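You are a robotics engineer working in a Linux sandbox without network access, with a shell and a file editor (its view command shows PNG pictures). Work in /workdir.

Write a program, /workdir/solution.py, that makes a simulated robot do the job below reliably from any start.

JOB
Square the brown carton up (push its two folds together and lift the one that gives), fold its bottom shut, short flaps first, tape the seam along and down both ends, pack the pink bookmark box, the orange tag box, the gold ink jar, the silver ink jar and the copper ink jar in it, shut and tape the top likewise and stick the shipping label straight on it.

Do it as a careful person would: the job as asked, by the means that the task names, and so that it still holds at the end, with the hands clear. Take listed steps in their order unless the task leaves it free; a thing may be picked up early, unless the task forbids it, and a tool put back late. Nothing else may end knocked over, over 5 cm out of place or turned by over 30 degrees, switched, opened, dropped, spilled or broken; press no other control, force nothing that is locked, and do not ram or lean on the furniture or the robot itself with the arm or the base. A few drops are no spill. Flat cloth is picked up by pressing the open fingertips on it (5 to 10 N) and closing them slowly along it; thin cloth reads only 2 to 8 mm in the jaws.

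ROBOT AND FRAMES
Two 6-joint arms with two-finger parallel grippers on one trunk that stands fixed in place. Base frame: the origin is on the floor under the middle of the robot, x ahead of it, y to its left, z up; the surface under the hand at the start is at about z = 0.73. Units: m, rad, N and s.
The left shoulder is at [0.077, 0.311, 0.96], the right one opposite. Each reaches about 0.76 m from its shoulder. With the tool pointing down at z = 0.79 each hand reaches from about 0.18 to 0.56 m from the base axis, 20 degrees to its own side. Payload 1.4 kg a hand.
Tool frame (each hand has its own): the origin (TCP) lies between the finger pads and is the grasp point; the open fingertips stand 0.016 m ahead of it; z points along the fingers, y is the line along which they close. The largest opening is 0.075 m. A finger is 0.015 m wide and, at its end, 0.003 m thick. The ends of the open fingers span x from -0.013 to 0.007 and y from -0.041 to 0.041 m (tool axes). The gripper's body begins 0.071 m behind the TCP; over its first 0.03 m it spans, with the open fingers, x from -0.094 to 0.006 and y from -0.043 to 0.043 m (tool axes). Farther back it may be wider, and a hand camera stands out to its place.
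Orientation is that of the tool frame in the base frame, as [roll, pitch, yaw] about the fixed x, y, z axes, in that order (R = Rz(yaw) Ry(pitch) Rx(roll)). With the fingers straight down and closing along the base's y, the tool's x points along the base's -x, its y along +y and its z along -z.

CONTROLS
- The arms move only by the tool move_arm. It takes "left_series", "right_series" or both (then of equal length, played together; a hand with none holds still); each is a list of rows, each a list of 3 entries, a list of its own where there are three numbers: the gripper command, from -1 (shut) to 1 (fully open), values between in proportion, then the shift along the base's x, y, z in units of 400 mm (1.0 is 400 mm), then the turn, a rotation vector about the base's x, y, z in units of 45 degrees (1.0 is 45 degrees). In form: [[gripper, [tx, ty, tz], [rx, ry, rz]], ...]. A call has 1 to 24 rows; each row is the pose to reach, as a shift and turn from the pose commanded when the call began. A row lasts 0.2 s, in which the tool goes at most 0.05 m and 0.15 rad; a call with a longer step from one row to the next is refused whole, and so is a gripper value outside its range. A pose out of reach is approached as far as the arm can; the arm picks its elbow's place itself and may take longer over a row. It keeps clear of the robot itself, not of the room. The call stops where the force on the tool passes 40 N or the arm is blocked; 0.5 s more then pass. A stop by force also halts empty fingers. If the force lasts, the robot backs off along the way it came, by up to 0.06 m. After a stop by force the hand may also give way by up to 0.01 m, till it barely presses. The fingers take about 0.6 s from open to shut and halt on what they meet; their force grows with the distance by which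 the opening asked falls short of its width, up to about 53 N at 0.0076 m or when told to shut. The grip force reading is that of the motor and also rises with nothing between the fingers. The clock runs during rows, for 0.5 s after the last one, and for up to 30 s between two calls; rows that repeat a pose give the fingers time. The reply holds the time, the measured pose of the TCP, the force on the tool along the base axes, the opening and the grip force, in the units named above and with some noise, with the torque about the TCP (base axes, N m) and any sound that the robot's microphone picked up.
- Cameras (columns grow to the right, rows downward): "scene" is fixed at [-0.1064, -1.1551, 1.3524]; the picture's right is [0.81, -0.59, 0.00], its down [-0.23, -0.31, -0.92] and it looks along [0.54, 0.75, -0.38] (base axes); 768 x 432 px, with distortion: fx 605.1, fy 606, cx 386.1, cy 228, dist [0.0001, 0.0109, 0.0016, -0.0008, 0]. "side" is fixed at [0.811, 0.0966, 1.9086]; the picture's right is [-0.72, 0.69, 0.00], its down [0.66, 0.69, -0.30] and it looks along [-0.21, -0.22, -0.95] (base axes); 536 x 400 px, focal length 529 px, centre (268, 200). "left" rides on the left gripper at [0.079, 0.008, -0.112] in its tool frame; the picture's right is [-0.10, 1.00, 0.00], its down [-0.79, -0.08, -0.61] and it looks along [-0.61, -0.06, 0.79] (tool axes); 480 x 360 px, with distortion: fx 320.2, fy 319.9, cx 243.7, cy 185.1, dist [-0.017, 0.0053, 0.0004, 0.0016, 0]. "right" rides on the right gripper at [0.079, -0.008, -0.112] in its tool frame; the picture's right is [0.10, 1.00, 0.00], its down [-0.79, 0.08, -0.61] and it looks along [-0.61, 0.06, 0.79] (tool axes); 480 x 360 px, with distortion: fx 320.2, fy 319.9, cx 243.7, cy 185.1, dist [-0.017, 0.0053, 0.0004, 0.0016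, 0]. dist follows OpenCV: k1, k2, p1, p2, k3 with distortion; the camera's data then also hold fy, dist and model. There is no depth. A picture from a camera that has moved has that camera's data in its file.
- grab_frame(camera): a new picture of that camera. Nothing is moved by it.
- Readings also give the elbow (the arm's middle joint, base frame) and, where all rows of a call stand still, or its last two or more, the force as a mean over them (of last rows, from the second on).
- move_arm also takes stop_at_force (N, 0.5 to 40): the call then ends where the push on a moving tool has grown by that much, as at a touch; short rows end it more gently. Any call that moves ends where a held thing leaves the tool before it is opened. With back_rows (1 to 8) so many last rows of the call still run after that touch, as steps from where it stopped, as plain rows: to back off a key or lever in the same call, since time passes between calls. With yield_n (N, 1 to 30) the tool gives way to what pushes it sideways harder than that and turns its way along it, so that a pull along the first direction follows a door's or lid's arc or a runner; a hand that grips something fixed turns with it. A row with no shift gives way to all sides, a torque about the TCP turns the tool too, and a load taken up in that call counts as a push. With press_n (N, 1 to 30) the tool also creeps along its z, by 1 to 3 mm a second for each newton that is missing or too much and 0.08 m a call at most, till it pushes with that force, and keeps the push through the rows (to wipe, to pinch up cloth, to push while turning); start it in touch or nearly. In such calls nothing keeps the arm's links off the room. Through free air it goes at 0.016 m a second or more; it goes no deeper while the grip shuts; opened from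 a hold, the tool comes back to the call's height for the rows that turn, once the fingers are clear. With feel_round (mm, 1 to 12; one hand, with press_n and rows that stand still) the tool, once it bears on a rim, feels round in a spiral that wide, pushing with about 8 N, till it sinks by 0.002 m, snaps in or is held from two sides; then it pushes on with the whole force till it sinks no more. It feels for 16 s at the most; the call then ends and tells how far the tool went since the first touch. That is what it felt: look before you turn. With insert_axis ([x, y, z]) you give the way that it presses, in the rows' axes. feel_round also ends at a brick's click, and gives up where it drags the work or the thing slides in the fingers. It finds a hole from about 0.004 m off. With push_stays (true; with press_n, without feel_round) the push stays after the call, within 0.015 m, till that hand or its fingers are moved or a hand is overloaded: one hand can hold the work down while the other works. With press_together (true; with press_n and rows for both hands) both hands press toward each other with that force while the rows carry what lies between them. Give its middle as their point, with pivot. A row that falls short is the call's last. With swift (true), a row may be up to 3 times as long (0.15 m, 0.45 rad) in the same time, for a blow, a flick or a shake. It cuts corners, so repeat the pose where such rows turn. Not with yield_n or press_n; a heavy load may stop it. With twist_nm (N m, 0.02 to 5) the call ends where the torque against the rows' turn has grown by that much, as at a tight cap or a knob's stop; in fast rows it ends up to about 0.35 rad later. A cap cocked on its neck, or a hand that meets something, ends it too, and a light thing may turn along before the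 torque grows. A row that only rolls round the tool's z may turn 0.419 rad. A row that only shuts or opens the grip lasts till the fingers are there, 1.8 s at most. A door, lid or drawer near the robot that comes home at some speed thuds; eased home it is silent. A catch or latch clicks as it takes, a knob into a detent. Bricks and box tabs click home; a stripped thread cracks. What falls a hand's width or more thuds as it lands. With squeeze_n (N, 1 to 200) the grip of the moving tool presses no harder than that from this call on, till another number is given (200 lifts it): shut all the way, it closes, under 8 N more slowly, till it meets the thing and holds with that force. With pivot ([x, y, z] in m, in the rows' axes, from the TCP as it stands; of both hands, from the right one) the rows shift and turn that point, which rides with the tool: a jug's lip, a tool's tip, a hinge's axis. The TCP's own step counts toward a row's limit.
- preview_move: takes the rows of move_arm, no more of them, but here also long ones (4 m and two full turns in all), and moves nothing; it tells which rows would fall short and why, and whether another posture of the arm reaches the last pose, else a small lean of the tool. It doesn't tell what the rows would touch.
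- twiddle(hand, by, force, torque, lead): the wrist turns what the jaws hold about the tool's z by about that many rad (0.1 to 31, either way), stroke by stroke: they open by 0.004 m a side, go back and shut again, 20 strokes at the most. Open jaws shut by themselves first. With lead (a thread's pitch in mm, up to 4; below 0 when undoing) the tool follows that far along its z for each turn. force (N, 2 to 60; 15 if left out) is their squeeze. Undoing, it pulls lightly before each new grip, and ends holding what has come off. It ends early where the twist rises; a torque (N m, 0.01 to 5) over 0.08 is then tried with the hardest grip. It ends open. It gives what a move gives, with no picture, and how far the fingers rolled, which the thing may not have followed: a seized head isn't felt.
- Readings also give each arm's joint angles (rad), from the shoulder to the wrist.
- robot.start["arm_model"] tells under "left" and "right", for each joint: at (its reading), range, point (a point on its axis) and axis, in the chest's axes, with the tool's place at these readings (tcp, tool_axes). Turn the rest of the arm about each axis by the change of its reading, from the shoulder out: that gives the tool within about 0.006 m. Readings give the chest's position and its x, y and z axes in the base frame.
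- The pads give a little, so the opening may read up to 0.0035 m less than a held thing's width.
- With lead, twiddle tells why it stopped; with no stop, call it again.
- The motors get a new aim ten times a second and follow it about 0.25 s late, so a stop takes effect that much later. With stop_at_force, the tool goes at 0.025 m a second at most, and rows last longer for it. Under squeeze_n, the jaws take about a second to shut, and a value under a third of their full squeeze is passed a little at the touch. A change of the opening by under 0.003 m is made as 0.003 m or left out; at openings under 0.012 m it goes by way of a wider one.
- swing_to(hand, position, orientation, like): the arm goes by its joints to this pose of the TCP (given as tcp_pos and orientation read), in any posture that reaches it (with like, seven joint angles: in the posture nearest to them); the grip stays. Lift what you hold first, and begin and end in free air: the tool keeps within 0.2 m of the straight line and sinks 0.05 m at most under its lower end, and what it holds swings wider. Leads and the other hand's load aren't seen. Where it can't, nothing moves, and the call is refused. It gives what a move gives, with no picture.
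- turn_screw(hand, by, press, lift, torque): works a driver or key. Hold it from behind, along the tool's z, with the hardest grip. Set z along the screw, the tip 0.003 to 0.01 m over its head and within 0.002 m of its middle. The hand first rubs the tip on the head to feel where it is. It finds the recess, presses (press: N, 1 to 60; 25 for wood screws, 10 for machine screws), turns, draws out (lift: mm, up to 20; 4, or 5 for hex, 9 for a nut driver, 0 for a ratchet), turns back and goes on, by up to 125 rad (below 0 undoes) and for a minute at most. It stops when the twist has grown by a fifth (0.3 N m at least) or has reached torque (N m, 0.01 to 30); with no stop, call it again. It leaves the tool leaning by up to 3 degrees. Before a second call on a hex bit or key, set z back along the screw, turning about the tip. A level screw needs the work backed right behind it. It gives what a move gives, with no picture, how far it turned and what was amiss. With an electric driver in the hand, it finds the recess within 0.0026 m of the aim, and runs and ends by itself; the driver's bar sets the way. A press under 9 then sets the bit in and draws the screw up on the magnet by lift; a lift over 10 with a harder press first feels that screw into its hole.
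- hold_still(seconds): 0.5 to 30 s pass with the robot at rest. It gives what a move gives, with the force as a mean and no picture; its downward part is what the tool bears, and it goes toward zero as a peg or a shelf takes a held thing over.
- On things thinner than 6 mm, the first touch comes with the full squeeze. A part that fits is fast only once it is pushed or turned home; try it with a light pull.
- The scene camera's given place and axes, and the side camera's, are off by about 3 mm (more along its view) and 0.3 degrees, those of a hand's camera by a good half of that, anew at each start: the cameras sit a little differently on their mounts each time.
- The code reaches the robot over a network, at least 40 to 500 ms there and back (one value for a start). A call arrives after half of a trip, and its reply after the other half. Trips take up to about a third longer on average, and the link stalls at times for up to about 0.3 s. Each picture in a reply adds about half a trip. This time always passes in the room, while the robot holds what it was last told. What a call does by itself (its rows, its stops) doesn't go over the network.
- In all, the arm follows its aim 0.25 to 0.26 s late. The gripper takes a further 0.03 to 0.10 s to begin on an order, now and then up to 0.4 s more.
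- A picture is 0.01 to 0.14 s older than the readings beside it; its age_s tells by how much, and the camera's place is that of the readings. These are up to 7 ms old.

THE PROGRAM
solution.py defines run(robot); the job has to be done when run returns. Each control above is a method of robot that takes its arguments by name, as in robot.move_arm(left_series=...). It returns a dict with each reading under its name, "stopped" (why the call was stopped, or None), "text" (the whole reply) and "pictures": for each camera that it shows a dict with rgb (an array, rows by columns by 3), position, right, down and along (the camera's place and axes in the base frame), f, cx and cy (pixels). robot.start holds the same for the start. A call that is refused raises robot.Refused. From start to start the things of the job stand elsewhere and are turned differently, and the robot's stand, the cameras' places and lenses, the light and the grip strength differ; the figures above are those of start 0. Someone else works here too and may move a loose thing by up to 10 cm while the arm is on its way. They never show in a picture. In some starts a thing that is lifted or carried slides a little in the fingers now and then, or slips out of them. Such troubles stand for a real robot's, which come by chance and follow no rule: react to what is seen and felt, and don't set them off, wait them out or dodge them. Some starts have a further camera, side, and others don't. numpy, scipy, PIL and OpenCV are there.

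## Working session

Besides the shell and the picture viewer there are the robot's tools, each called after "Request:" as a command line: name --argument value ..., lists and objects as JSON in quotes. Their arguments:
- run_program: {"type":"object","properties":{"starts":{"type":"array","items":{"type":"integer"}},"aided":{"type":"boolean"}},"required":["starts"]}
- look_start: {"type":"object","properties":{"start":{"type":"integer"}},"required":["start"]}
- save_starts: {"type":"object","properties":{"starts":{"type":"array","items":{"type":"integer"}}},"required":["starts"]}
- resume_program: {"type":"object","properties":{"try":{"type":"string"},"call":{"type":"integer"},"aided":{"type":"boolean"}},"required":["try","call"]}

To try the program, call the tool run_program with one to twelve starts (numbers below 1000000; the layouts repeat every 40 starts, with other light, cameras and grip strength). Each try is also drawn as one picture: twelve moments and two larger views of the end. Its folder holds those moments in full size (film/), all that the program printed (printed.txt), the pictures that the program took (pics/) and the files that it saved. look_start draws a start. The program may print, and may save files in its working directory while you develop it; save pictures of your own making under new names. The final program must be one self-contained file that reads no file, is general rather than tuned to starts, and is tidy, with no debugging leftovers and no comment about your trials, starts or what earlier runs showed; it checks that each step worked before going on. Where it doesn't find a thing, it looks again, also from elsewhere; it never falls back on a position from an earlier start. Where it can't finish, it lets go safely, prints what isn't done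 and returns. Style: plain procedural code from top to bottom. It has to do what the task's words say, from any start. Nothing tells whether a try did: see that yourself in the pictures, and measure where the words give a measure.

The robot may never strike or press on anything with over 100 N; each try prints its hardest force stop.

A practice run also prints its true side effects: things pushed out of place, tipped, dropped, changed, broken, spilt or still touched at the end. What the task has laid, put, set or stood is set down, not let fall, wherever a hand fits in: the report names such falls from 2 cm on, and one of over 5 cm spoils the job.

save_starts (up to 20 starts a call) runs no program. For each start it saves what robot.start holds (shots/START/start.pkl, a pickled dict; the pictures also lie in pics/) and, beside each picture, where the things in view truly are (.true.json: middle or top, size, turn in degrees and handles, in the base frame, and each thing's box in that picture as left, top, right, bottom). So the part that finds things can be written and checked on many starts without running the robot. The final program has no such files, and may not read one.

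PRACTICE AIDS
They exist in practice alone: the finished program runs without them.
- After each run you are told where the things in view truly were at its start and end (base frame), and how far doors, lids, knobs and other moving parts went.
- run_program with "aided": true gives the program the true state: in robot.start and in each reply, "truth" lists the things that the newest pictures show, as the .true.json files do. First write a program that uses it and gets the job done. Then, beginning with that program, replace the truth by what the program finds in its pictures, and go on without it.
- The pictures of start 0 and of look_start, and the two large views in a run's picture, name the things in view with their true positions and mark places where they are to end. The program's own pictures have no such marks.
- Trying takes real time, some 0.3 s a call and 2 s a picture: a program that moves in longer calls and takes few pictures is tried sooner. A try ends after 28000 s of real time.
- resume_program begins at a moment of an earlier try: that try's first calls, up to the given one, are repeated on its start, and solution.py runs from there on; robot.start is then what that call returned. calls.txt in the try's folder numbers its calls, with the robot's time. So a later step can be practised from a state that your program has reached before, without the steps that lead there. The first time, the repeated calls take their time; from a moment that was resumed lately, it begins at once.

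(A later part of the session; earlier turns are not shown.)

```bash
cd /workdir && cat src/see.py src/things.py
```

```text
# ---------------------------------------------------------------- pictures

# A colour's direction from the table's hue (red over green, green over blue), its tolerance, and the strengths between which it sets in.
HUES = {'tan': (52, 38, 0.25, 0.65), 'card': (60, 50, 0.1, 0.45), 'pink': (-38, 18, 0.05, 0.18), 'orange': (50, 16, 0.17, 0.35),
        'gold': (73, 8, 0.15, 0.4), 'copper': (42, 11, 0.17, 0.4), 'green': (165, 28, 0.08, 0.2), 'red': (-5, 22, 0.1, 0.3), 'tape': (60, 14, 0.2, 0.4)}
CUBE = np.array([[x, y, z] for x in (-1, 1) for y in (-1, 1) for z in (-1, 1)], float)
DRUM = np.array([heading(a) + z * EZ for a in range(0, 360, 15) for z in (-1, 1)])


def ramp(v, low, high):
    return np.clip((v - low) / (high - low), 0, 1)


def nudged(at, by):
    return at[0] + by[:3], from_rotvec(by[3:6]) @ at[1]


def picture(name, shot=None):
    """A camera's view: where it stood, its lens, brightness and hues without the lens's distortion, and what the arms hide."""
    shot = shot or grab(name)
    K = np.array([[shot['f'], 0, shot['cx'] - 0.5], [0, shot.get('fy', shot['f']), shot['cy'] - 0.5], [0, 0, 1]])
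    rgba = cv2.undistort(np.dstack([shot['rgb'], np.ones(shot['rgb'].shape[:2])]).astype(np.float32), K, np.array(shot.get('dist', np.zeros(5)), float))
    sharp, soft = [cv2.GaussianBlur(rgba[..., :3], (0, 0), blur) + 10 for blur in (0.6, 1.0)]
    view = dict(name=name, K=K, look=np.dstack([sharp.mean(2), 3 * (soft[..., 0] - soft[..., 1]), 2 * (soft[..., 1] - soft[..., 2])]),
                hues=np.log(soft[..., :2] / soft[..., 1:]), free=(rgba[..., 3] > 0.99).astype(np.uint8), arms=np.zeros((0, 4)), likeness={})
    view['pose'] = vec(*shot['position']), Rotation.from_matrix(np.array([shot[k] for k in ('right', 'down', 'along')]).T).as_matrix()
    if name in HANDS:
        p, R = read_pose(name)
        view.update(q=read_joints(name), mount=(R.T @ (view['pose'][0] - p), R.T @ view['pose'][1]))
        view['pose'] = within(pose(name), view['mount'])
        fingers = hand_shape(name, width(name))[:64, :3]
        for side in (0, 1):
            ends = np.vstack([fingers[side::2], fingers[side::2] * vec(1, 0, 1) + (side - 0.5) * width(name) * EY])
            cv2.fillConvexPoly(view['free'], cv2.convexHull(pixels(dict(view, pose=view['mount']), ends)[0].astype(np.int32)), 0)
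        view['free'][int(K[1, 2] + 0.32 * K[1, 1]):] = 0
    else:
        view['pose'] = nudged(view['pose'], S['nudge'].get(name, np.zeros(6)))
    view['free'] = cv2.erode(view['free'], np.ones((11, 11), np.uint8), borderValue=0)
    for hand in HANDS:
        middles, radii, _ = arm_balls(hand, read_joints(hand), hand_shape(hand, width(hand)))
        upper = middles[-1] + np.linspace(0.25, 1, 4)[:, None] * (shoulder(hand) - middles[-1])
        balls = np.vstack([np.c_[middles, np.maximum(radii, 0.012) + 0.004], np.c_[upper, np.full(4, 0.05)]])
        view['arms'] = np.vstack([view['arms'], balls[-14 - len(S['held'][hand]):-14] if hand == name else balls])
    return view


def pixels(view, points):
    """Where points lie in a picture, and their depth."""
    h = (points - view['pose'][0]) @ (view['pose'][1] @ view['K'].T)
    return h[..., :2] / np.maximum(h[..., 2:], 0.001), h[..., 2]


def sample(image, uv):
    return cv2.remap(image, uv.reshape(-1, uv.shape[-2], 2).astype(np.float32), None, cv2.INTER_LINEAR).reshape(uv.shape[:-1] + image.shape[2:])


def likeness(view, colour):
    """How much each pixel has a colour, from 0 to 1; of warm and white only differences count."""
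    if colour not in view['likeness']:
        *cast, tan = np.median(S['cast'].get(view['name'], [(-0.04, 0.07, 0.22)]), 0)
        (a, b), light = np.moveaxis(view['hues'] - cast, 2, 0), view['look'][..., 0]
        if colour == 'warm':
            like = np.minimum(a + b, 0.5) / 0.12
        elif colour == 'white':
            like = np.log(light) / 0.4 - np.maximum(np.hypot(a, b) - 0.15, 0) / 0.1
        elif colour == 'silver':
            like = ramp(0.5 * a + b, 0.08, -0.08) * ramp(np.abs(a - 0.4 * b), 0.16, 0.09)
        else:
            direction, tolerance, weak, strong = HUES[colour]
            strength = (a + b) / tan if colour in ('tan', 'card') else np.hypot(a, b)
            like = ramp(strength, weak, strong) * ramp(np.abs(wrap(np.degrees(np.arctan2(b, a)) - direction)), 1.8 * tolerance, tolerance) * ramp(light, 18, 30)
        view['likeness'][colour] = like.astype(np.float32)
    return view['likeness'][colour]


def crossings(origin, points, boxes):
    """For rays from an origin through points, the share of the way at which each enters each box, or infinity."""
    middle, axes, half = [np.array(part) for part in zip(*boxes)]
    start, way = np.einsum('bi,bij->bj', origin - middle, axes), np.einsum('ni,bij->nbj', points - origin, axes) + 1e-12
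    near, far = ((-np.sign(way) * half - start) / way).max(-1), ((np.sign(way) * half - start) / way).min(-1)
    return np.where((near < far) & (near > 0), near, np.inf)


def in_sight(view, points, boxes):
    origin, (uv, depth) = view['pose'][0], pixels(view, points)
    rays, balls = points - origin, view['arms'][:, :3] - origin
    length = np.linalg.norm(rays, axis=1)
    along = np.clip(rays @ balls.T / length[:, None], 0, length[:, None])
    hidden = ((balls ** 2).sum(1) - 2 * along * (rays @ balls.T) / length[:, None] + along ** 2 < view['arms'][:, 3] ** 2).any(1)
    if len(boxes):
        hidden |= crossings(origin, points, boxes).min(1) < 1
    return (depth > 0.03) & (sample(view['free'], uv[None])[0] > 0) & ~hidden


def balance(view, parts):
    """Notes the hue that the table has round the flat carton in this camera, and how much warmer the carton is."""
    line = contour(view, parts, [], 0.005)
    if len(line['points']) > 30:
        table, card = [np.median(sample(view['hues'], pixels(view, line['points'][None] + side * line['out'])[0])[0], 0) for side in (0.025, -0.015)]
        S['cast'].setdefault(view['name'], []).append(np.r_[table, np.clip((card - table).sum(), 0.12, 0.3)])


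# ---------------------------------------------------------------- fitting shapes to pictures

def vertices(parts):
    """A part is a box, its colour, and CUBE or DRUM for its form."""
    return [middle + (form * half) @ axes.T for (middle, axes, half), _, form in parts]


def contour(view, parts, others, spacing):
    """Points on the outlines of parts, each between two vertices, with the direction out of the outline.
    Where others is a list of boxes, only the points that the view shows."""
    origin, rows, first, every = view['pose'][0], [np.zeros((0, 4))], 0, vertices(parts)
    for i, ends in enumerate(every):
        uv, depth = pixels(view, ends)
        if depth.min() > 0.02:
            a = cv2.convexHull(uv.astype(np.float32), returnPoints=False)[:, 0]
            b = np.roll(a, -1)
            lengths = np.linalg.norm(ends[b] - ends[a], axis=1)
            gone = np.arange(spacing / 2, lengths.sum(), spacing)
            j = np.searchsorted(lengths.cumsum(), gone)
            rows.append(np.c_[first + a[j], first + b[j], 1 - (lengths.cumsum()[j] - gone) / lengths[j], np.full(len(j), i)])
        first += len(ends)
    rows, every = np.vstack(rows), np.vstack(every)
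    (a, b, part), share = rows[:, [0, 1, 3]].T.astype(int), rows[:, 2:3]
    points = every[a] + (every[b] - every[a]) * share
    out = np.cross(every[b] - every[a], points - origin)
    out /= np.linalg.norm(out, axis=1, keepdims=True) + 1e-12
    line = dict(a=a, b=b, share=share, points=points, out=out, colour=np.array([p[1] for p in parts])[part])
    if not len(points):
        return dict(line, backed=np.zeros(0, bool))
    hits = crossings(origin, points + 0.003 * out, [p[0] for p in parts])
    hits[np.arange(len(part)), part] = np.inf
    hits[(np.array([p[1] for p in parts]) != line['colour'][:, None]) & (hits > 0.98)] = np.inf
    behind = (hits.min(1) - 1) * np.linalg.norm(points - origin, axis=1)
    keep = (behind > 0.012) & (others is None or in_sight(view, points, others))
    return {key: value[keep] for key, value in dict(line, backed=np.isfinite(behind)).items()}


def colours(view, line, uv):
    """How much pixels have the colour of the outline's point that they belong to; the points run along the first axis."""
    found = np.zeros(uv.shape[:-1], np.float32)
    for colour in set(line['colour']):
        found[line['colour'] == colour] = sample(likeness(view, colour), uv[line['colour'] == colour])
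    return found


def edges(view, line, reach):
    """The likeliest edge within a reach of each point of an outline: how far out it lies, how sure it is, and a pixel's size there."""
    pixel = pixels(view, line['points'])[1] / view['K'][0, 0]
    count = int(max(reach / np.median(pixel), 1.5) * 2)
    offsets = np.arange(-count - 6, count + 7) / 2
    uv = pixels(view, line['points'][:, None] + (pixel[:, None] * offsets)[..., None] * line['out'][:, None])[0]
    look, own, free = sample(view['look'], uv), np.clip(colours(view, line, uv), 0, 1), sample(view['free'], uv)
    drop, lit = look[:, 4:-8] - look[:, 8:-4], np.isin(line['colour'], ('card', 'white'))[:, None]
    change = np.where(lit, np.maximum(drop @ vec(1, 0.4, 0.6), 0), np.linalg.norm(drop, axis=-1))
    inner, outer = np.maximum(own[:, :-12], own[:, 2:-10]), np.minimum(own[:, 12:], own[:, 10:-2])
    sure = change / (change + 0.1 * np.maximum(look[:, :-12, 0], look[:, 12:, 0]) + 3) * (0.15 + 0.85 * inner) * (1 - np.where(line['backed'][:, None], 0.4, 0.75 * outer * ~lit)) * free[:, 6:-6]
    sure[:, 1:-1] *= (change[:, 1:-1] >= change[:, 2:]) & (change[:, 1:-1] >= change[:, :-2])
    j = 1 + (sure * np.exp(-0.5 * (offsets[6:-6] * 2 / count) ** 2))[:, 1:-1].argmax(1)
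    i = np.arange(len(j))
    before, peak, after = change[i, j - 1], change[i, j], change[i, j + 1]
    fine = np.clip((after - before) / (4 * peak - 2 * before - 2 * after + 1e-9), -0.5, 0.5)
    return (offsets[j + 6] + fine / 2) * pixel, sure[i, j], pixel


def cover(view, parts, move, margin):
    """How well an outline parts its colour from the rest, for each of many ways in which move shifts its points."""
    line = contour(view, parts, None, 1.5 * margin)
    line = {key: value[~line['backed']] for key, value in line.items()}
    if not len(line['points']):
        return 0
    inner, outer = [pixels(view, move(line['points'] + side * margin * line['out']).swapaxes(0, 1))[0] for side in (-1, 1)]
    return ((np.clip(colours(view, line, inner) - colours(view, line, outer), -0.5, 1) - 0.2) * sample(view['free'], inner) * sample(view['free'], outer)).sum(0)


def search(make, views, others, middle, extent, step, yaws, count=1):
    """Of the free places within an extent of a middle and these turns, those few at which make(x, y, yaw) covers its colours best."""
    shifts = np.array([[x, y, 0] for x in np.arange(-extent[0], extent[0], step) for y in np.arange(-extent[1], extent[1], step)])
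    scores, peaks = np.zeros((len(yaws), len(shifts))), []
    for view in views:
        for i, yaw in enumerate(yaws):
            scores[i] += cover(view, make(vec(*middle[:2], yaw)), lambda points: points + shifts[:, None], step)
    if len(others):
        scores[:, gaps(make(vec(*middle[:2], 0))[0][0][0] + shifts, others) < 0.01] = -np.inf
    for _ in range(count):
        i, j = np.unravel_index(scores.argmax(), scores.shape)
        peaks.append(vec(*(middle[:2] + shifts[j, :2]), yaws[i]))
        scores[np.ix_(np.abs(wrap(np.asarray(yaws) - yaws[i])) < 25, np.linalg.norm(shifts - shifts[j], axis=1) < 3 * step)] = -np.inf
    return peaks


def refine(make, x, spread, views, others, slops, reaches, spacing=0.007, blur=0.001):
    """Fits the numbers x of the shape make(x) to the edges in views, each of which may be off by its slop in place and turn.
    Edges may seem to lie out by blur pixels. Gives x, the share of the outline that was found,
    and for all numbers (x, then six a view, then its blur) their changes and what is known of them."""
    n, prior = len(x), np.concatenate([spread] + [np.repeat(slop, 3) for slop in slops] + [np.full(len(views), blur)])
    change = np.zeros(len(prior))
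    for reach in reaches:
        parts = make(x + change[:n])
        slopes = np.stack([np.vstack(vertices(make(x + change[:n] + 0.01 * d))) - np.vstack(vertices(parts)) for d in np.diag(spread)] or [np.vstack(vertices(parts))], -1)[..., :n] / 0.01
        rows, found = [np.zeros((0, len(prior) + 3))], []
        for i, view in enumerate(views):
            view = dict(view, pose=nudged(view['pose'], change[n + 6 * i:n + 6 * i + 6]))
            line = contour(view, parts, others, spacing)
            if len(line['points']) > 3:
                miss, sure, pixel = edges(view, line, reach)
                J = np.zeros((len(miss), len(prior)))
                J[:, :n] = np.einsum('ni,nij->nj', line['out'], slopes[line['a']] + (slopes[line['b']] - slopes[line['a']]) * line['share'][..., None])
                J[:, n + 6 * i:n + 6 * i + 6] = -np.c_[line['out'], np.cross(line['points'] - view['pose'][0], line['out'])] * np.repeat(slops[i], 3)
                J[:, i - len(views)], miss = blur * pixel, miss - change[i - len(views)] * pixel
                rows.append(np.c_[J, miss, sure ** 2, np.hypot(pixel, 0.0007)])
                found += list(((sure > 0.25) & (np.abs(miss) < 2 * pixel + 0.001))[~line['backed']])
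        rows, step = np.vstack(rows), np.zeros(len(prior))
        J, (miss, sure, size) = rows[:, :-3], rows[:, -3:].T
        for tolerance in (1, 0.5, 0.3, 0.25):
            weight = sure / size ** 2 / (1 + ((miss - J @ step) / np.maximum(tolerance * reach, size)) ** 2) ** 2
            information = J.T * weight @ J + np.eye(len(prior))
            step = np.linalg.solve(information, J.T @ (weight * miss) - change / prior)
        change += step * prior
    return x + change[:n], np.sum(found) / (len(found) + 8), change, information / np.outer(prior, prior)


# ---------------------------------------------------------------- how the things look

TITLES = {'flat': 'flat carton', 'tray': 'tray', 'gun': 'tape gun', 'label': 'shipping label', 'pink': 'pink bookmark box', 'orange': 'orange tag box',
          'gold': 'gold ink jar', 'silver': 'silver ink jar', 'copper': 'copper ink jar'}
# For each thing the step and the turns with which it is sought, and the share of its outline that must be found.
SEARCH = {'flat': (0.012, np.arange(0, 180, 8), 0.55), 'tray': (0.012, np.arange(0, 180, 8), 0.3), 'gun': (0.01, np.arange(0, 360, 8), 0.4),
          'label': (0.01, np.arange(-60, 61, 10), 0.45), 'pink': (0.008, np.arange(0, 180, 8), 0.45), 'orange': (0.008, np.arange(0, 180, 10), 0.45),
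          'gold': (0.005, [0], 0.35), 'silver': (0.005, [0], 0.3), 'copper': (0.005, [0], 0.35)}


def part(at, middle, half, colour, form=CUBE):
    return box(at[0] + at[1] @ middle, at[1], half), colour, form


def placed(x, z):
    return vec(x[0], x[1], z), rot(EZ, x[2])


def flat_carton(x):
    u = heading(x[2])
    return carton(vec(x[0], x[1], TABLE + 0.0061), np.stack([u, EZ, cross(u, EZ)], 1), 2, np.zeros(8))


def carton_parts(c):
    return [(plate, 'tan', CUBE) for plate in plates(c)]


def flat_parts(x, colour='card'):
    """The upper face of the flat carton."""
    every, thin = plates(flat_carton(x)), 0.0015
    return [(box(every[k][0] + thin * EZ - trim * every[k][1][:, 1], every[k][1], every[k][2] - vec(0, trim, thin)), colour, CUBE)
            for k, trim in ((1, 0), (2, 0), (5, 0.0004), (6, 0.0009), (9, 0.0004), (10, 0.0009))]


def thing_parts(name, x, rise=0.0):
    """The parts by which a loose thing is known, at a place and turn x."""
    at = placed(x, TABLE + rise)
    if name == 'flat':
        return flat_parts(x)
    if name == 'gun':
        return [part(at, vec(-0.0023, 0.006, 0.03), (0.0536, 0.0536, 0.024), 'tape', DRUM), part(at, vec(-0.0023, 0.006, 0.054), (0.0355, 0.0355, 0.001), 'red', DRUM),
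                part(at, vec(-0.1257, -0.0225, 0.0295), (0.0635, 0.01, 0.015), 'red')]
    if name == 'label':
        return [part(at, vec(0, 0, 0.0745), (0.051, 0.0387, 0.0002), 'white'), part(at, vec(0.036, 0, 0.037), (0.0535, 0.0586, 0.0366), 'silver')]
    if name == 'tray':
        return [part(at, vec(0, 0, 0.005), (0.125, 0.1, 0.005), 'green')]
    if name in JARS:
        return [part(at, vec(0, 0, 0.036), (0.0187, 0.0187, 0.008), name, DRUM)]
    return [part(at, vec(0, 0, 0.003 + SIZES[name][2] / 2), SIZES[name] / 2, name)]


def known(*but):
    """The boxes of the things that may hide others."""
    return [b for name, boxes in S['things'].items() if name not in but + ('tray', 'beyond') for b in boxes]


def slops(views):
    return [(0.0015, 0.005) if view['name'] in HANDS else (0.002, 0.003) for view in views]


def doubt(information, yaw, lever):
    """How far a fitted thing may be off, from what is known of its place and, at this index, its turn."""
    spread = np.sqrt(np.diag(np.linalg.inv(information)))
    return max(spread[0], spread[1], lever * np.radians(spread[yaw]))


def fit_thing(name, x, views, rise=0.0):
    """Fits a thing near x in the two views that show that place best. Gives its place and turn, and how sure that is: from 1 on it can be grasped by it."""
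    points = corners([p[0] for p in thing_parts(name, x, rise)])

    def worth(view):
        sight = points.mean(0) - view['pose'][0]
        return in_sight(view, (points + points.mean(0)) / 2, []).mean() * view['K'][0, 0] * sight[2] ** 2 / np.linalg.norm(sight) ** 3

    views = sorted(views, key=worth)[::-1][:2]
    views = [view for view in views if worth(view) >= 0.5 * worth(views[0])]
    step, _, need = SEARCH[name]
    x, found, _, information = refine(lambda x: thing_parts(name, x, rise), x, vec(0.02, 0.02, 0.01 if name in JARS else 10), views, known(name), slops(views),
                                      (1.2 * step, 0.006, 0.004, 0.003), 0.004 if name in JARS else 0.007)
    off = doubt(information, 2, 0.18 if name == 'gun' else 0.1)
    log('  fit', name, x, 'found %.2f doubt %.1f' % (found, 1000 * off), [(v['name'], int(worth(v))) for v in views], error(name, x))
    return x, found / need if off < 0.004 and views[0]['name'] in HANDS and worth(views[0]) > 250 else min(found / need, 0.99) * min(1, 0.004 / off)


def locate(name, views, middle, extent):
    step, yaws, _ = SEARCH[name]
    peaks = search(lambda x: thing_parts(name, x)[:1 if name == 'label' else None], views, [] if name == 'tray' else known(name), middle, extent, step, yaws, 3)
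    fits = [fit_thing(name, x, views) for x in peaks]
    return max(zip(fits, (1.25, 1.05, 1)), key=lambda f: f[0][1] * f[1])[0]


def note(name, x, rise=0.0):
    """Keeps a thing's place and turn, and the room that it takes."""
    S['at'][name] = x
    if name == 'gun':
        p, G = lying_gun(x)
        S['things'][name] = [box(p, G, [0.05, 0.05, 0.027]), box(p + G @ vec(0.085, -0.04, 0), G, [0.032, 0.024, 0.027]),
                             box(p + G @ vec(-0.125, -0.025, 0), G, [0.065, 0.011, 0.015])]
    elif name == 'label':
        S['things'][name] = [part(placed(x, TABLE), vec(0.033, 0, 0.0375), (0.059, 0.06, 0.0375), None)[0]]
    elif name == 'tray':
        S['things'][name] = [thing_parts(name, x)[0][0]]
    else:
        foot = TABLE + rise + (0.004 if gaps(vec(x[0], x[1], TABLE), S['things']['tray']) <= 0 else 0)
        S['things'][name] = [box(*placed(x, foot + SIZES[name][2] / 2), SIZES[name] / 2)]


def look_down(target, lean=0.0, hand=None):
    """A view from above a place, by the camera of the nearer hand."""
    hand = hand or ('left' if target[1] > -0.08 else 'right')
    if np.linalg.norm((tip(OTHER[hand]) - target)[:2]) < 0.25:
        park(OTHER[hand])
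    S['grip'][hand] = -1
    aim_camera(hand, vec(target[0], target[1], TABLE + 0.02), lean * EY - EZ, 0.34)
    return picture(hand)


def seek(name, views):
    """Finds a loose thing on the table. Till the views show it well, more are taken: from above its likeliest place, and all over the table."""
    S['things'].pop(name, None)
    spots = sorted([vec(x, y, 0) for x in (0.38, 0.58) for y in (-0.55, -0.2, 0.15)], key=lambda p: np.linalg.norm((p - S['at'].get(name, 0 * p))[:2]))
    for k in range(9):
        x, sureness = locate(name, views, vec(0.5, -0.18), (0.32, 0.62))
        if sureness >= 1:
            return note(name, x)
        views.append(look_down(spots[k // 2] if k % 2 else corners([p[0] for p in thing_parts(name, x)]).mean(0), 0.25 * (0, 1, -1)[k // 2 % 3]))
    raise Trouble('the %s is not to be found' % TITLES[name])


def recheck(name, hand):
    """Looks at a thing again from the hand that hovers over it. Gives the rigid motion by which it is off, or None if that is more than a little."""
    old, views = S['at'][name], [picture(hand)]
    x, sureness = fit_thing(name, old, views)
    if sureness < 1.2:
        x, sureness = max((x, sureness), locate(name, views, old, (0.12, 0.12)), key=lambda f: f[1])
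    if sureness >= 1:
        note(name, x)
    else:
        seek(name, views + [picture(camera) for camera in S['fixed']])
    x = S['at'][name]
    turn = rot(EZ, 0 if name in JARS else wrap(x[2] - old[2], 180 if name in SIZES else 360))
    if sureness >= 1 and np.linalg.norm((x - old)[:2]) < 0.012 and turn[0, 0] > 0.99:
        return vec(x[0], x[1], 0) - turn @ vec(old[0], old[1], 0), turn


def level(c):
    """The carton resting on the table, with the axis that is most nearly upright quite so."""
    up = c['axes'][:, np.abs(c['axes'][2]).argmax()]
    return on_table(moved(c, from_rotvec(cross(up, EZ) * np.sign(up[2]))))


def altered(c, x):
    """The carton shifted, turned, sheared and with its flaps bent by the numbers x."""
    return dict(moved(c, from_rotvec(np.radians(x[3:6])), by=x[:3]), opened=c['opened'] + x[6], flaps=c['flaps'] + x[7:])


def flap_angle(c, k, views):
    """The angle at which the views show the edges of flap k best."""
    angles, others = np.arange(-20, 125, 4), known('carton')
    scores = -((angles - c['flaps'][k]) / 30) ** 2
    for i, angle in enumerate(angles):
        for view in views:
            line = contour(view, carton_parts(bent(c, [k], angle)), others, 0.007)
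            if len(line['points']) > 3:
                miss, sure, pixel = edges(view, line, 0.003)
                scores[i] += (np.minimum(sure, 0.5) * np.exp(-0.5 * (miss / (pixel + 0.001)) ** 2) - 0.2).sum()
    return angles[scores.argmax()]


def fit_carton(c, views, wide=False):
    """The carton as the views show it near where it is thought to be, and the share of its outline that they show there."""
    c = level(c)
    if wide:
        x = search(lambda x: carton_parts(moved(c, rot(EZ, x[2]))), views, [], c['middle'], (0.13, 0.13), 0.012, np.arange(-42, 43, 7))[0]
        c = moved(c, rot(EZ, x[2]), by=vec(*(x[:2] - c['middle'][:2]), 0))
    spread = np.r_[0.015, 0.015, 0.001, 0.3, 0.3, 5, 0.3 if c['flaps'].max() > 80 else 4, np.where(c['flaps'] > 80, 0.01, 3)]
    slop = [(0.0015, 0.005) if view['name'] in HANDS else (0.0008, 0.0008) for view in views]
    x, found, _, information = refine(lambda x: carton_parts(altered(c, x)), np.zeros(15), spread, views, known('carton'), slop, (0.018, 0.012, 0.007, 0.004, 0.003), blur=1)
    return level(altered(c, x)), found * min(1, 0.005 / doubt(information, 5, 0.09))


def carton_in_sight(hand):
    """The share of the carton's corners that a free hand's camera has before it."""
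    place, axes = within(pose(hand), camera_mount(hand))
    x, y, z = ((corners(plates(S['carton'])) - place) @ axes).T
    return 0 if S['push'][hand].any() or len(S['held'][hand]) else np.mean((z > 0.06) & (np.abs(x) < 0.7 * z) & (y > -0.52 * z) & (y < 0.3 * z))


def see_carton(loose=(), free=None):
    """Looks where the carton is, and at what angles its loose flaps stand. Gives how far it is from where it was thought to be.
    Where the views leave a doubt it looks again with every camera, and then from elsewhere with a free hand."""
    before, hand = S['carton'], max(HANDS, key=carton_in_sight)
    names = ['scene'] + [hand] * int(carton_in_sight(hand) > 0.25)
    views = [picture(name) for name in names]
    if before['opened'] < 5 and see_flat(views):
        S['maybe'] = []
        return np.linalg.norm(folds(S['carton']) - folds(before), axis=1).max()
    for effort in range(4 if free else 2):
        c, found = fit_carton(before, views)
        if found < 0.72:
            c, found = max([(c, found + 0.03)] + [fit_carton(guess, views, True) for guess in [before] + S['maybe']], key=lambda fit: fit[1])
        for k in loose:
            c = bent(c, [k], flap_angle(c, k, views))
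        if len(loose):
            c, found = fit_carton(c, views)
        c = judge(c, found, effort, views)
        if found > 0.6 - 0.04 * effort:
            note_carton(c)
            S['maybe'] = []
            return np.linalg.norm(folds(c) - folds(before), axis=1).max()
        if effort == 0:
            views += [picture(name) for name in S['fixed'] if name not in names]
        elif free:
            aim_camera(free, c['middle'], unit(c['middle'] - shoulder(free)) * (effort - 1) - EZ, 0.42)
            views.append(picture(free))
    raise Trouble('the carton is not as it should be')


def view_carton(loose=()):
    """Looks at the carton with the scene camera and, from its other side, with that of the left hand."""
    S['grip']['left'] = -1
    aim_camera('left', S['carton']['middle'], heading(-75) - 0.75 * EZ, 0.44)
    see_carton(loose, 'right')
    park('left')
```

```bash
cd /workdir && cat src/dbg.py exp/common.py src/carton.py src/main.py exp/sq_t.py exp/full.py
```

```text
import pickle
REC = open('rec.pkl', 'wb')
LOG = open('log.txt', 'w')
np.set_printoptions(precision=4, suppress=True, linewidth=200, legacy='1.25')


def log(*a):
    print(*a, file=LOG, flush=True)


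def slim(r):
    return {k: v for k, v in r.items() if k != 'pictures'}


def dump(*a):
    pickle.dump(a, REC)
    REC.flush()


def mine():
    return {k: v for k, v in S.items() if k not in ('robot', 'last', 'axes', 'n', 'cache', 'seen', 'fresh')}


def trace(r, plan):
    S['n'] = S.get('n', 0) + 1
    S['fresh'] = {}
    dump('move', S['n'], slim(r), mine(), list(plan))
    for h in plan:
        g, G = goal(h)
        log('  #%d %s' % (S['n'], h[0]), (tip(h) * 1000).round(0), 'e', ((tip(h) - g - G @ S['point'][h]) * 1000).round(0), 'F', np.round(r[h + '_wrist_force']), 'w%.1f/%.0f' % (1000 * r[h + '_gripper_width'], r[h + '_finger_force']), (r['stopped'] or '')[:70])
    for line in r['text'].split('\n'):
        if not line.startswith(('t:', 'stop', 'left_', 'right_', 'chest', 'left joints', 'right joints')) and line:
            log('     !', line)


def truth():
    t = S['last'].get('truth') or []
    t = t['things'] if isinstance(t, dict) else t
    return {x['name']: x for x in t}


def wait(t):
    S['n'] = S.get('n', 0) + 1
    S['last'] = S['robot'].hold_still(seconds=t)


def mark(name):
    wait(0.5)
    dump('move', S['n'], slim(S['last']), mine(), [])
    log('MARK', name, S['n'])


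def resume(robot, run, n):
    begin(robot)
    f = open('/workdir/runs/%s/rec.pkl' % run, 'rb')
    while True:
        try:
            r = pickle.load(f)
        except EOFError:
            break
        if r[0] == 'move' and r[1] <= n:
            S.update(r[3])
    S['n'] = n
    log('resumed', run, n, robot.start.get('t'))



def grab(name):
    S['n'] = S.get('n', 0) + 1
    r = S['robot'].grab_frame(camera=name)
    S['last'] = {**S['last'], **slim(r)}
    S.setdefault('seen', {}).update(truth()); S.setdefault('fresh', {}).update(truth())
    dump('snap', S['n'], name, r['pictures'][name], slim(S['last']), r.get('truth'), {h: np.copy(S['fault'][h]) for h in HANDS}, mine())
    return r['pictures'][name]


SIDES = ('front', 'left', 'back', 'right')
NAMES = {'pink': 'pink bookmark box', 'orange': 'orange tag box', 'gold': 'gold ink jar', 'silver': 'silver ink jar', 'copper': 'copper ink jar'}

def yawed(deg):
    return rot(EZ, deg)

def truth_carton(t):
    """the carton in its own labelling, from the truth"""
    c = S.get('own') or carton([0, 0, 0], np.eye(3), 2, np.zeros(8))
    c = carton([0, 0, 0], np.eye(3), c['opened'], c['flaps'].copy())
    for n, s, o in (('back', -1, 180), ('left', 1, 0), ('right', 1, 0)):
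        if 'brown carton %s wall' % n in t: c['opened'] = o + s * t['brown carton %s wall' % n]['now']
    names = ['brown carton %s wall' % s for s in SIDES] + ['brown carton %s %s flap' % (s, e) for e in ('bottom', 'top') for s in SIDES]
    names[0] = 'brown carton'
    for k in range(8):
        if names[4 + k] in t: c['flaps'][k] = t[names[4 + k]]['now']
    P, Q = [], []
    for i, (n, b) in enumerate(zip(names, plates(c))):
        if n in t:
            P.append(b[0]); Q.append(t[n]['centre'])
            if i > 3: P.append(hinge(c, i - 4)[0]); Q.append(t[n]['pivot'])
    if len(P) < 4: return None
    P, Q = np.array(P), np.array(Q)
    R = Rotation.align_vectors(Q - Q.mean(0), P - P.mean(0))[0].as_matrix()
    c.update(axes=R, middle=Q.mean(0) - R @ P.mean(0))
    S['own'] = c
    return c

def true_x(name, t=None):
    t = S.get('seen', {}) if t is None else t
    if name == 'flat':
        c = truth_carton(t)
        return None if c is None else vec(*c['middle'][:2], bearing(c['axes'][:, 0]))
    full = {'gun': 'red tape gun', 'label': 'shipping label', **NAMES}.get(name)
    if full in t:
        x = t[full]; p = vec(*x['centre'])
        if name == 'gun': p = p + yawed(x['yaw']) @ vec(.039, .005, 0)
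        return vec(p[0], p[1], x['yaw'] + (90 if name == 'label' else 0))

def error(name, x):
    t = true_x(name)
    return '' if t is None else 'ERR %.0f %.0f %.0f' % (*(1000 * (x - t)[:2]), 0 if name in JARS else wrap(x[2] - t[2], 360 if name in ('gun', 'flat') else 180))

def judge(c, found, i, views):
    t = truth_carton(S.get('fresh', {}))
    text = ''
    if t is not None:
        flip = np.diag(c['axes'].T @ t['axes']).round()
        text = 'ERR %s rot %s open %.0f flaps %s' % ((1000 * (c['middle'] - t['middle'])).round(0), np.degrees(rotvec(c['axes'] @ t['axes'].T)).round(0), c['opened'] - t['opened'], t['flaps'].round(0))
    log('  see #%d' % S.get('n', 0), i, [v['name'][:2] for v in views], 'found %.2f' % found, (1000 * c['middle']).round(0), 'yaw %.0f open %.0f' % (bearing(c['axes'][:, 0]), c['opened']), c['flaps'].round(0), text)
    return c


# ---------------------------------------------------------------- the carton's model

LONG, WIDE, TALL, CARD, FLAP = 0.22, 0.15, 0.101, 0.0035, 0.0763


def carton(middle, axes, opened, flaps):
    """Axes: along the long walls, across them, bottom to top. Flaps: four at the bottom, four at the top, in degrees inward."""
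    return {'middle': np.asarray(middle, float), 'axes': axes, 'opened': float(opened), 'flaps': np.asarray(flaps, float)}


def folds(c):
    """The middles of the four folds; wall k runs from fold k to the next, and walls 0 and 2 are the long ones."""
    u, v, _ = c['axes'].T
    half = WIDE / 2 * (np.sin(np.radians(c['opened'])) * v - np.cos(np.radians(c['opened'])) * u)
    return c['middle'] + np.array([-LONG / 2 * u - half, LONG / 2 * u - half, LONG / 2 * u + half, -LONG / 2 * u + half])


def hinge(c, k):
    """Middle of the hinge of flap k, with the directions along it, out of the wall and out of the carton's end."""
    a, b = folds(c)[[k % 4, (k + 1) % 4]]
    along, end = unit(b - a), c['axes'][:, 2] * (1 if k > 3 else -1)
    out = cross(along, c['axes'][:, 2])
    return (a + b) / 2 + out * CARD / 2 + end * (0.047 if k % 2 else 0.051), along, out, end


def flap_frame(c, k, angle=None):
    """The hinge of flap k, the direction from it to the flap's edge and the flap's outer normal."""
    at, _, out, end = hinge(c, k)
    a = np.radians(c['flaps'][k] if angle is None else angle)
    return at, np.cos(a) * end - np.sin(a) * out, np.cos(a) * out + np.sin(a) * end


def plates(c):
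    """The four walls and the eight flaps as boxes."""
    walls, flaps = [], []
    for k in range(8):
        at, along, out, end = hinge(c, k)
        _, reach, normal = flap_frame(c, k)
        half = (WIDE if k % 2 else LONG) / 2
        flaps.append(box(at + reach * FLAP / 2, np.stack([along, reach, normal], 1), [half - 0.003, FLAP / 2, CARD / 2]))
        if k < 4:
            walls.append(box(at - end * ((at - c['middle']) @ end), np.stack([along, end, out], 1), [half, TALL / 2, CARD / 2]))
    return walls + flaps


def moved(c, turn=np.eye(3), about=None, by=0):
    about = c['middle'] if about is None else about
    return dict(c, middle=about + turn @ (c['middle'] - about) + by, axes=turn @ c['axes'])


def corners(boxes):
    signs = np.array([[x, y, z] for x in (-1, 1) for y in (-1, 1) for z in (-1, 1)])
    return np.vstack([middle + (signs * half) @ axes.T for middle, axes, half in boxes])


def on_table(c):
    return moved(c, by=(TABLE - corners(plates(c))[:, 2].min()) * EZ)


def bench():
    """The carton's working place, on the table and clear of the tray, and the turn of its long walls that suits both arms there."""
    place = vec(max(np.clip(S['edge'] + 0.16, 0.43, 0.445), S['edge'] + 0.065), min(-0.2, corners(S['things']['tray'])[:, 1].min() - 0.155), 0)
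    return place, bearing(place - shoulder('right')) - 59


def note_carton(c):
    S['carton'], S['things']['carton'] = c, plates(c)


# ---------------------------------------------------------------- the job

def let_go():
    """Puts back what the hands hold, frees them from the carton and parks them."""
    for hand in HANDS[::-1]:
        S['point'][hand] = TIP
        name, at = S['taken'].get(hand, (None, None))
        if name is None or width(hand) < 0.01:
            let_off(hand)
            name = None
            grip(hand, min(width(hand) + 0.015, 0.075) if width(hand) > 0.001 else 0, squeeze_n=200)
        rise = 0.03
        if 'carton' in S and np.linalg.norm((tip(hand) - S['carton']['middle'])[:2]) < 0.2:
            rise = max(corners(plates(S['carton']))[:, 2].max() + 0.03 - tip(hand)[2], 0.03)
        try:
            withdraw(hand, rise * EZ)
        except Trouble:
            push(**{hand: 0 * EZ})
        if name:
            travel(hand, shifted(at, 0.04 * EZ))
            go(hand, at, step=0.008)
            grip(hand, min(width(hand) + 0.02, 0.075))
            let_off(hand)
            go(hand, shifted(at, 0.05 * EZ))
            note(name, S['at'][name])
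    for hand in HANDS:
        park(hand)


def put_gun_back():
    if 'gun' not in S['things']:
        seek('gun', [picture(name) for name in S['fixed']])
    shift_gun(S['home'])
    for hand in HANDS:
        park(hand)


STEPS = ([('finding the things', survey, ()), ('squaring the carton up', square_up, ()), ('standing it on its top', stand, (0,)),
          ('shutting and taping the bottom', seal, (0,)), ('turning the carton over', stand, (1,))]
         + [('packing the ' + TITLES[name], pack, (name,)) for name in SIZES]
         + [('shutting and taping the top', seal, (1,)), ('taking the label', take_label, ()), ('laying the label on', lay_label, ()),
            ('rubbing the label on', rub_label, ()), ('putting the tape gun back', put_gun_back, ())])


def attempt(what, step, arguments):
    """Tries a step up to four times, letting go after each failure. Tells whether it was done."""
    for _ in range(TRIES):
        try:
            log('STEP', what, S.get('n'), S['last'].get('t'))
            step(*arguments)
            mark(what)
            return True
        except (Trouble, S['robot'].Refused) as trouble:
            print('While %s: %s.' % (what, trouble))
            log('TROUBLE', S.get('n'), trouble)
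        try:
            let_go()
        except (Trouble, S['robot'].Refused) as trouble:
            print('While letting go: %s.' % trouble)
    return False


def work(steps):
    for i, step in enumerate(steps):
        if not attempt(*step):
            print('Not done: %s.' % '; '.join(what for what, _, _ in steps[i:]))
            return
    print('The carton is packed, taped and labelled.')


def run(robot):
    resume(robot, '@RUN@', @N@)
    c = S['carton']
    u = c['axes'][:, 0]
    foot = fold_foot(c) + 0.01 * u
    S['point']['right'] = FACE
    cost, (lean, tilt), (spin, twist) = squaring_ways(c)
    for LEAN, lean, tilt, w in @LEAN@:
        open_to("left", w)
        log('square', LEAN, lean, tilt, spin, twist)
        def lifter(by, l=LEAN):
            return shifted(lifter_pose(foot, u, 0, l, spin, twist), by)
        move(left=[stop_pose(foot + 0.003 * u, u, lean, tilt, 0.008)], right=[lifter(0.009 * EZ - 0.024 * u)], step=0.015)
        settle(*HANDS, tries=2)
        move(left=[stop_pose(foot, u, lean, tilt, -0.002) + (-3 * EZ,)], right=[lifter(0.001 * EZ - 0.024 * u)], step=0.003)
        push(left=-8 * EZ)
        go('right', lifter(0.001 * EZ), step=0.003)
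        push(left=-4 * u - 8 * EZ, right=7 * u)
        bias = u * ((tip('right') - goal('right')[0] - goal('right')[1] @ FACE) @ u)
        go('right', lifter(0.02 * EZ + bias), step=0.005)
        for f in range(10, 33, 2):
            push(left=-0.8 * f * u - 10 * EZ, right=f * u)
            t = truth_carton(truth())
            log('F', f, width('left'), S['last']['right_wrist_force'][1], 'open %.1f' % t['opened'], 'tilt %.1f' % np.degrees(t['axes'][2, 0]))
            if t['opened'] > 6:
                return
            if S['last']['stopped']:
                break
        push(left=-4 * u - 6 * EZ, right=6 * u)
        go('right', lifter(0.001 * EZ + bias), step=0.005)
        push(left=0 * u, right=0 * u)
        go('right', lifter(0.005 * EZ - 0.02 * u), step=0.005)


TRIES = 2


def run(robot):
    begin(robot)
    work(STEPS)
```

```bash
cd /workdir && cat src/turn.py src/survey.py
```

```text
# ---------------------------------------------------------------- turning the carton over

def lay_down():
    """Clasps the standing carton between the two hands' fingertips and lifts it, so that it swings onto its far wall."""
    c, (place, yaw) = S['carton'], bench()
    place, yaw, along = place - 0.03 * EY, yaw - 9, seam(c, 0)[1]
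    spot = c['axes'].T @ (0.042 * cross(along, EZ) - 0.022 * EZ)
    turn = wrap(yaw - bearing(along), 180)
    start, end = c['middle'] + c['axes'] @ spot, place + rot(EZ, turn) @ rot(along, -90) @ c['axes'] @ spot
    states = []
    for tipped, share, lift in ((0, 0, 0), (25, 0, 0), (50, 0, 0.006), (105, 0.5, 0.03), (105, 1, 0.03), (90, 1, 0)):
        s = on_table(moved(c, rot(EZ, turn * share) @ rot(along, -tipped)))
        states.append((moved(s, by=(start + (end - start) * share - s['middle'] - s['axes'] @ spot) * vec(1, 1, 0) + lift * EZ), rot(EZ, turn * share) @ along))
    ways, sides = {}, {'left': 1, 'right': -1}
    for hand, side in sides.items():
        S['grip'][hand] = -1
        stages = [touches(s['middle'] + s['axes'] @ spot - side * (LONG / 2 + CARD) * line, side * line, boxes=obstacles('carton'), soft=plates(s), force=6 * line)
                  for s, line in states]
        for i in (0, -1):
            stages[i]['off'] = -0.03 * side * states[i][1]
        ways[hand], cost = plan(hand, stages)
        log('clasp', hand, 'cost %.1f' % cost)
        must(ways[hand], 'the %s hand cannot clasp the carton' % hand)

    def at(i, gap=0.0, force=0):
        return {h: [shifted(ways[h][i], -gap * side * states[i][1]) + (force * side * states[i][1],)] for h, side in sides.items()}

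    for hand, way in at(0, 0.025).items():
        travel(hand, way[0][:2])
    settle(*HANDS, tries=1)
    must(see_carton() < 0.012, 'the carton was moved')
    S['maybe'] = [states[i][0] for i in (0, 3, 5)]
    move(**at(0, 0.002), step=0.01, rest=0)
    for i in range(len(states)):
        move(**at(i, 0, 9), step=0.01, turn=0.08, rest=8 if i == 2 else 1)
    move(**at(-1))
    move(**at(-1, 0.03), step=0.015)
    note_carton(states[-1][0])


def swinging(c, axis, angle, place, yaw):
    """States of a carton that is lifted, tipped about a level axis, turned by yaw and set down at a place."""
    def state(share, lift):
        s = on_table(moved(c, rot(EZ, yaw * share ** 1.5) @ rot(axis, angle * min(1, 1.15 * share))))
        return moved(s, by=(place - c['middle']) * vec(1, 1, 0) * share + lift * EZ)

    count = int(max(abs(angle), abs(yaw)) / 20) + 2
    return [c] + [state(i / count, 0.018) for i in range(count + 1)] + [state(1, 0)]


def flap_holds(hand, states, flaps):
    """The easiest way to take the carton through its states by one of these flaps: cost and tool poses, the first and last off the flap."""
    best, c, boxes = (np.inf, None), states[0], obstacles('carton')
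    for k in flaps:
        at, reach, normal = flap_frame(c, k)
        spots = [at + reach * (FLAP - 0.018) + hinge(c, k)[1] * side for side in (-0.025, 0, 0.025)]
        p, R = [np.concatenate(part) for part in zip(*[pinches(spot, normal, 0)['poses'] for spot in spots])]
        off = p + 0.05 * reach - 0.02 * R[..., 2]
        cost = sum(pose_costs(hand, at, R, boxes + plates(c), None, 0.035) for at in (p, off)) + 100 * (R[..., 2] @ reach > -0.3)
        p, off, R, cost = p[cost < 20], off[cost < 20], R[cost < 20], cost[cost < 20]
        way = [(s['middle'] + (at - c['middle']) @ c['axes'] @ s['axes'].T, s['axes'] @ c['axes'].T @ R)
               for s, at in [(c, off)] + [(s, p) for s in states] + [(states[-1], off)]]
        if len(cost):
            cost = cost + np.max([pose_costs(hand, p, R, boxes) for p, R in way], 0)
            i = cost.argmin()
            best = min(best, (cost[i], [(p[i], R[i]) for p, R in way]), key=lambda b: b[0])
    return best


def take_round(choices, flaps):
    """Takes the carton by a flap through the easiest of several (extra cost, list of states)."""
    (cost, way), extra, states = min(((flap_holds('right', states, flaps), extra, states) for extra, states in choices), key=lambda b: b[0][0] + b[1])
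    log('round', 'cost %.1f' % cost, [i for i, s in enumerate(choices) if s[1] is states])
    must(cost < 60, 'no flap of the carton is within reach')
    open_to('right', 0.035)
    travel('right', way[0])
    settle('right', tries=1)
    go('right', way[1], step=0.02)
    must(grip('right', 0, rows=4, squeeze_n=15) > 0.001, 'the fingers missed the flap')
    S['maybe'] = states[::3]
    must(go('right', *way[2:-2], step=0.02, turn=0.1) and width('right') > 0.001, 'the carton slipped from the fingers')
    go('right', shifted(way[-2], -0.003 * EZ), step=0.006)
    grip('right', 0.035, squeeze_n=200)
    go('right', way[-1], step=0.02)
    note_carton(states[-1])


def stand(end, leeway=1.0):
    """Brings the carton to stand at its working place with this end up."""
    (place, yaw), flaps = bench(), range(4 * end, 4 * end + 4)
    for k in range(7):
        view_carton()
        c = S['carton']
        out, turn = hinge(c, 4 * end)[3], wrap(yaw - bearing(c['axes'][:, 0]), 180)
        if out[2] < -0.5:
            lay_down()
        elif out[2] < 0.5:
            choices = [(0, swinging(c, cross(out, EZ), 90, place, spin)) for spin in range(-150, -80, 10)]
            take_round(choices + [(12, swinging(c, EX, 0, place - 0.03 * EY, wrap(yaw - 100 - bearing(out))))], flaps)
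        elif max(abs(turn) / 5, np.linalg.norm((c['middle'] - place)[:2]) / 0.015) < leeway + 0.15 * max(k - 2, 0):
            return
        elif S['packed'] or c['flaps'][flaps].max() > 25:
            slide(vec(*place[:2], bearing(c['axes'][:, 0]) + turn), [(LONG / 2 + CARD) * EX, (WIDE / 2 + CARD) * EY], c['middle'][2] + 0.015, 8, 0)
        else:
            take_round([(0, swinging(c, EX, 0, place, turn))], flaps)
    raise Trouble('the carton does not come to stand where it should')


# ---------------------------------------------------------------- calibration

FAULT_SPREAD = vec(0.02, 0.035, 0.035, 0.07, 0.07, 0.1, 0.018, 0.014, 0.004, 0.012, 0.012)


def vantage_points(hand, parts, count):
    """Joint angles, as different as can be, from which a hand's camera sees the flat carton."""
    at, axes = camera_mount(hand)
    sight, outline = unit(axes @ vec(0, -0.17, 1)), np.vstack(vertices(parts))
    R = np.concatenate([tool_axes()] * 3)
    p = outline.mean(0) - np.repeat([0.3, 0.36, 0.43], len(tool_axes()))[:, None] * (R @ sight) - R @ at
    local = ((outline - p[:, None]) @ R - at) @ axes
    shown = ((np.abs(local[..., 0]) < 0.72 * local[..., 2]) & (np.abs(local[..., 1] + 0.12 * local[..., 2]) < 0.42 * local[..., 2])).mean(1)
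    good = (pose_costs(hand, p, R, obstacles(), S['want'][OTHER[hand]], 0) < 1.0) & (p[:, 2] > TABLE + 0.15) & ((R @ sight)[:, 2] < -0.55) & (shown > 0.75)
    q = joints(hand, p[good], R[good])
    if len(q) < count:
        raise Trouble('the %s camera cannot be brought over the carton' % hand)
    chosen = [q[((R @ sight)[good, 2] - shown[good]).argmin()]]
    while len(chosen) < count:
        chosen.append(q[np.min([np.linalg.norm((q - c) * vec(2, 1.5, 1.5, 1.2, 1.2, 0.6), axis=1) for c in chosen], 0).argmax()])
    for i in range(1, count):
        chosen[i:] = sorted(chosen[i:], key=lambda c: np.abs(c - chosen[i - 1]).max())
    return chosen


def sight_carton(view, x, wide):
    """Corrects a view's pose by the flat carton; the pose may be off by wide degrees. Gives the share of the outline found, the pose and what is known of it."""
    p, R = view['pose']
    grid = np.linspace(-wide, wide, 15)
    spins = np.array([from_rotvec(R @ np.radians([a, b, c])) for a in grid for b in grid for c in grid[1::2]])
    scores = cover(view, flat_parts(x, 'warm'), lambda points: p + (points - p) @ spins, 0.012)
    view = dict(view, pose=(p, spins[np.argmax(scores)] @ R))
    balance(view, flat_parts(x))
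    if view['name'] not in S['cast']:
        return 0, view['pose'], None
    parts, slop = flat_parts(x), (0.02, 0.06) if view['name'] in HANDS else (0.008, 0.005)
    _, found, change, information = refine(lambda _: parts, vec(), vec(), [view], [], [slop], (0.02, 0.012, 0.007, 0.004, 0.003, 0.002), 0.005)
    return found, nudged(view['pose'], change), information[:6, :6]


def fit_fault(hand, views):
    """The arm's faults that explain best where its camera was found to be."""
    def misses(fault):
        poses = [within(true_pose(hand, view['q'], fault), view['mount']) for view in views]
        return np.concatenate([view['weight'] @ np.r_[p - view['pose'][0], rotvec(R @ view['pose'][1].T)] for view, (p, R) in zip(views, poses)] + [fault / FAULT_SPREAD])

    S['fault'][hand] = least_squares(misses, S['fault'][hand], x_scale=FAULT_SPREAD, loss='soft_l1', f_scale=2).x


def calibrate(hand, x):
    """Looks at the flat carton from several postures and learns how the arm's readings differ from where its hand is.
    Gives the carton's place and turn, with its two ends told apart."""
    views, S['grip'][hand], S['fault'][hand] = [], -1, np.zeros(11)
    for q in vantage_points(hand, flat_parts(x), 8):
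        travel(hand, true_pose(hand, q), roughly=True)
        view = picture(hand)
        ways = [x] if views else [x, x + vec(0, 0, 180)]
        (found, view['pose'], information), way = max(((sight_carton(view, way, 11 if len(views) < 3 else 5), way) for way in ways), key=lambda r: r[0][0])
        log('sight', hand, round(found, 2), way)
        if found > 0.6:
            x = way
            view['weight'] = np.linalg.inv(np.linalg.cholesky(4 * np.linalg.inv(information) + np.diag(np.repeat([0.001, 0.003], 3) ** 2)))
            views.append(view)
            fit_fault(hand, views)
    log('   fault', np.round(S['fault'][hand] * np.r_[[57.3] * 6, [1000] * 3, 57.3, 57.3], 1))
    if len(views) < 5:
        raise Trouble('the %s camera does not see the flat carton well' % hand)
    return x


def find_flat(views):
    """The flat carton's place and turn, and the share of its outline that the views show."""
    step, yaws, _ = SEARCH['flat']
    x = search(lambda x: flat_parts(x, 'warm'), views, [], vec(0.48, -0.2), (0.25, 0.35), step, yaws)[0]
    for view in views:
        balance(view, flat_parts(x))
    return max((refine(flat_parts, x + vec(0, 0, a), vec(0.02, 0.02, 5), views, [], slops(views), (0.015, 0.008, 0.004, 0.003))[:2] for a in (0, 180)), key=lambda fit: fit[1])


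def see_flat(views):
    """Whether the carton lies flat about where it was; if so, its place is noted."""
    c = S['carton']
    x = vec(*c['middle'][:2], bearing(c['axes'][:, 0]))
    for start in [x] + search(lambda x: flat_parts(x, 'warm'), views, [], x, (0.15, 0.15), 0.012, x[2] + np.arange(-48, 49, 8)):
        x, found = refine(flat_parts, start, vec(0.02, 0.02, 5), views, known('carton'), slops(views), (0.015, 0.008, 0.004, 0.003))[:2]
        log('  flat', x, round(found, 2), error('flat', x))
        if found > 0.72:
            note_carton(flat_carton(x))
            return True
    return False


def table_edge(views):
    """Where the table's front edge runs: the line across the base's x, before the tray, at which the views' brightness steps most."""
    xs, ys = corners(S['things']['tray'])[:, 0].min() + np.arange(-0.09, -0.012, 0.002), np.arange(-0.65, 0.35, 0.02)
    points, scores = np.stack(np.broadcast_arrays(xs[:, None], ys, TABLE), -1), 0
    for view in views:
        before, behind = [sample(view['look'], pixels(view, points + side * EX)[0]) for side in (-0.004, 0.004)]
        shown = in_sight(view, points.reshape(-1, 3), known()).reshape(points.shape[:2])
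        step = cv2.blur((behind - before) / (behind + before + 1)[..., :1] * shown[..., None], (7, 1))
        scores += np.minimum(np.linalg.norm(step, axis=-1), 0.2).sum(1)
    log('edge', xs[scores.argmax()], xs[-1], (scores / scores.max() * 9).astype(int)[::3])
    return xs[scores.argmax()]


def fence():
    """Keeps the arms off the back of the table and off what lies left of the tray, where other people's things stand."""
    side = corners(S['things']['tray'])[:, 1].max()
    S['things']['beyond'] = [box([S['edge'] + 0.72, 0, TABLE], np.eye(3), [0.25, 1, 0.3]), box([0.7, side + 0.34, TABLE], np.eye(3), [0.5, 0.3, 0.11])]


def survey():
    """Calibrates the arms and cameras on the flat carton and finds the things of the job."""
    S['things'], S['nudge'], S['cast'] = {'beyond': [box([0.7, 0, TABLE], np.eye(3), [0.5, 1, 0.11])]}, {}, {}
    for hand in HANDS:
        park(hand)
    fixed = [picture(name) for name in S['fixed']]
    x, found = find_flat(fixed)
    if found < SEARCH['flat'][2]:
        x, found = find_flat([look_down(vec(0.45, -0.2, 0))])
    log('flat', x, found, error('flat', x))
    if found < SEARCH['flat'][2]:
        raise Trouble('the flat carton is not to be found')
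    S['things']['beyond'].append(box([x[0] + 0.55, 0, 0.9], np.eye(3), [0.25, 1, 0.2]))
    views = []
    for hand, spots in (('right', [(0.05, -0.33)]), ('left', [(-0.04, 0.34), (0.14, 0.3)])):
        x = calibrate(hand, x)
        views += [look_down(vec(x[0] + ahead, x[1] + aside, 0), hand=hand) for ahead, aside in spots]
    for view in fixed:
        _, (p, R), _ = sight_carton(view, x, 1)
        S['nudge'][view['name']] = np.r_[p - view['pose'][0], rotvec(R @ view['pose'][1].T)]
    views += [picture(name) for name in S['fixed']]
    note_carton(flat_carton(x))
    if not see_flat(views[3:]) or np.linalg.norm((S['carton']['middle'] - x)[:2]) > 0.008:
        raise Trouble('the flat carton was moved')
    for name in ('gun', 'label', 'tray') + tuple(SIZES)[:3] + ('copper', 'silver'):
        seek(name, views)
    S['edge'], S['home'] = table_edge(views), S['at']['gun']
    fence()
```

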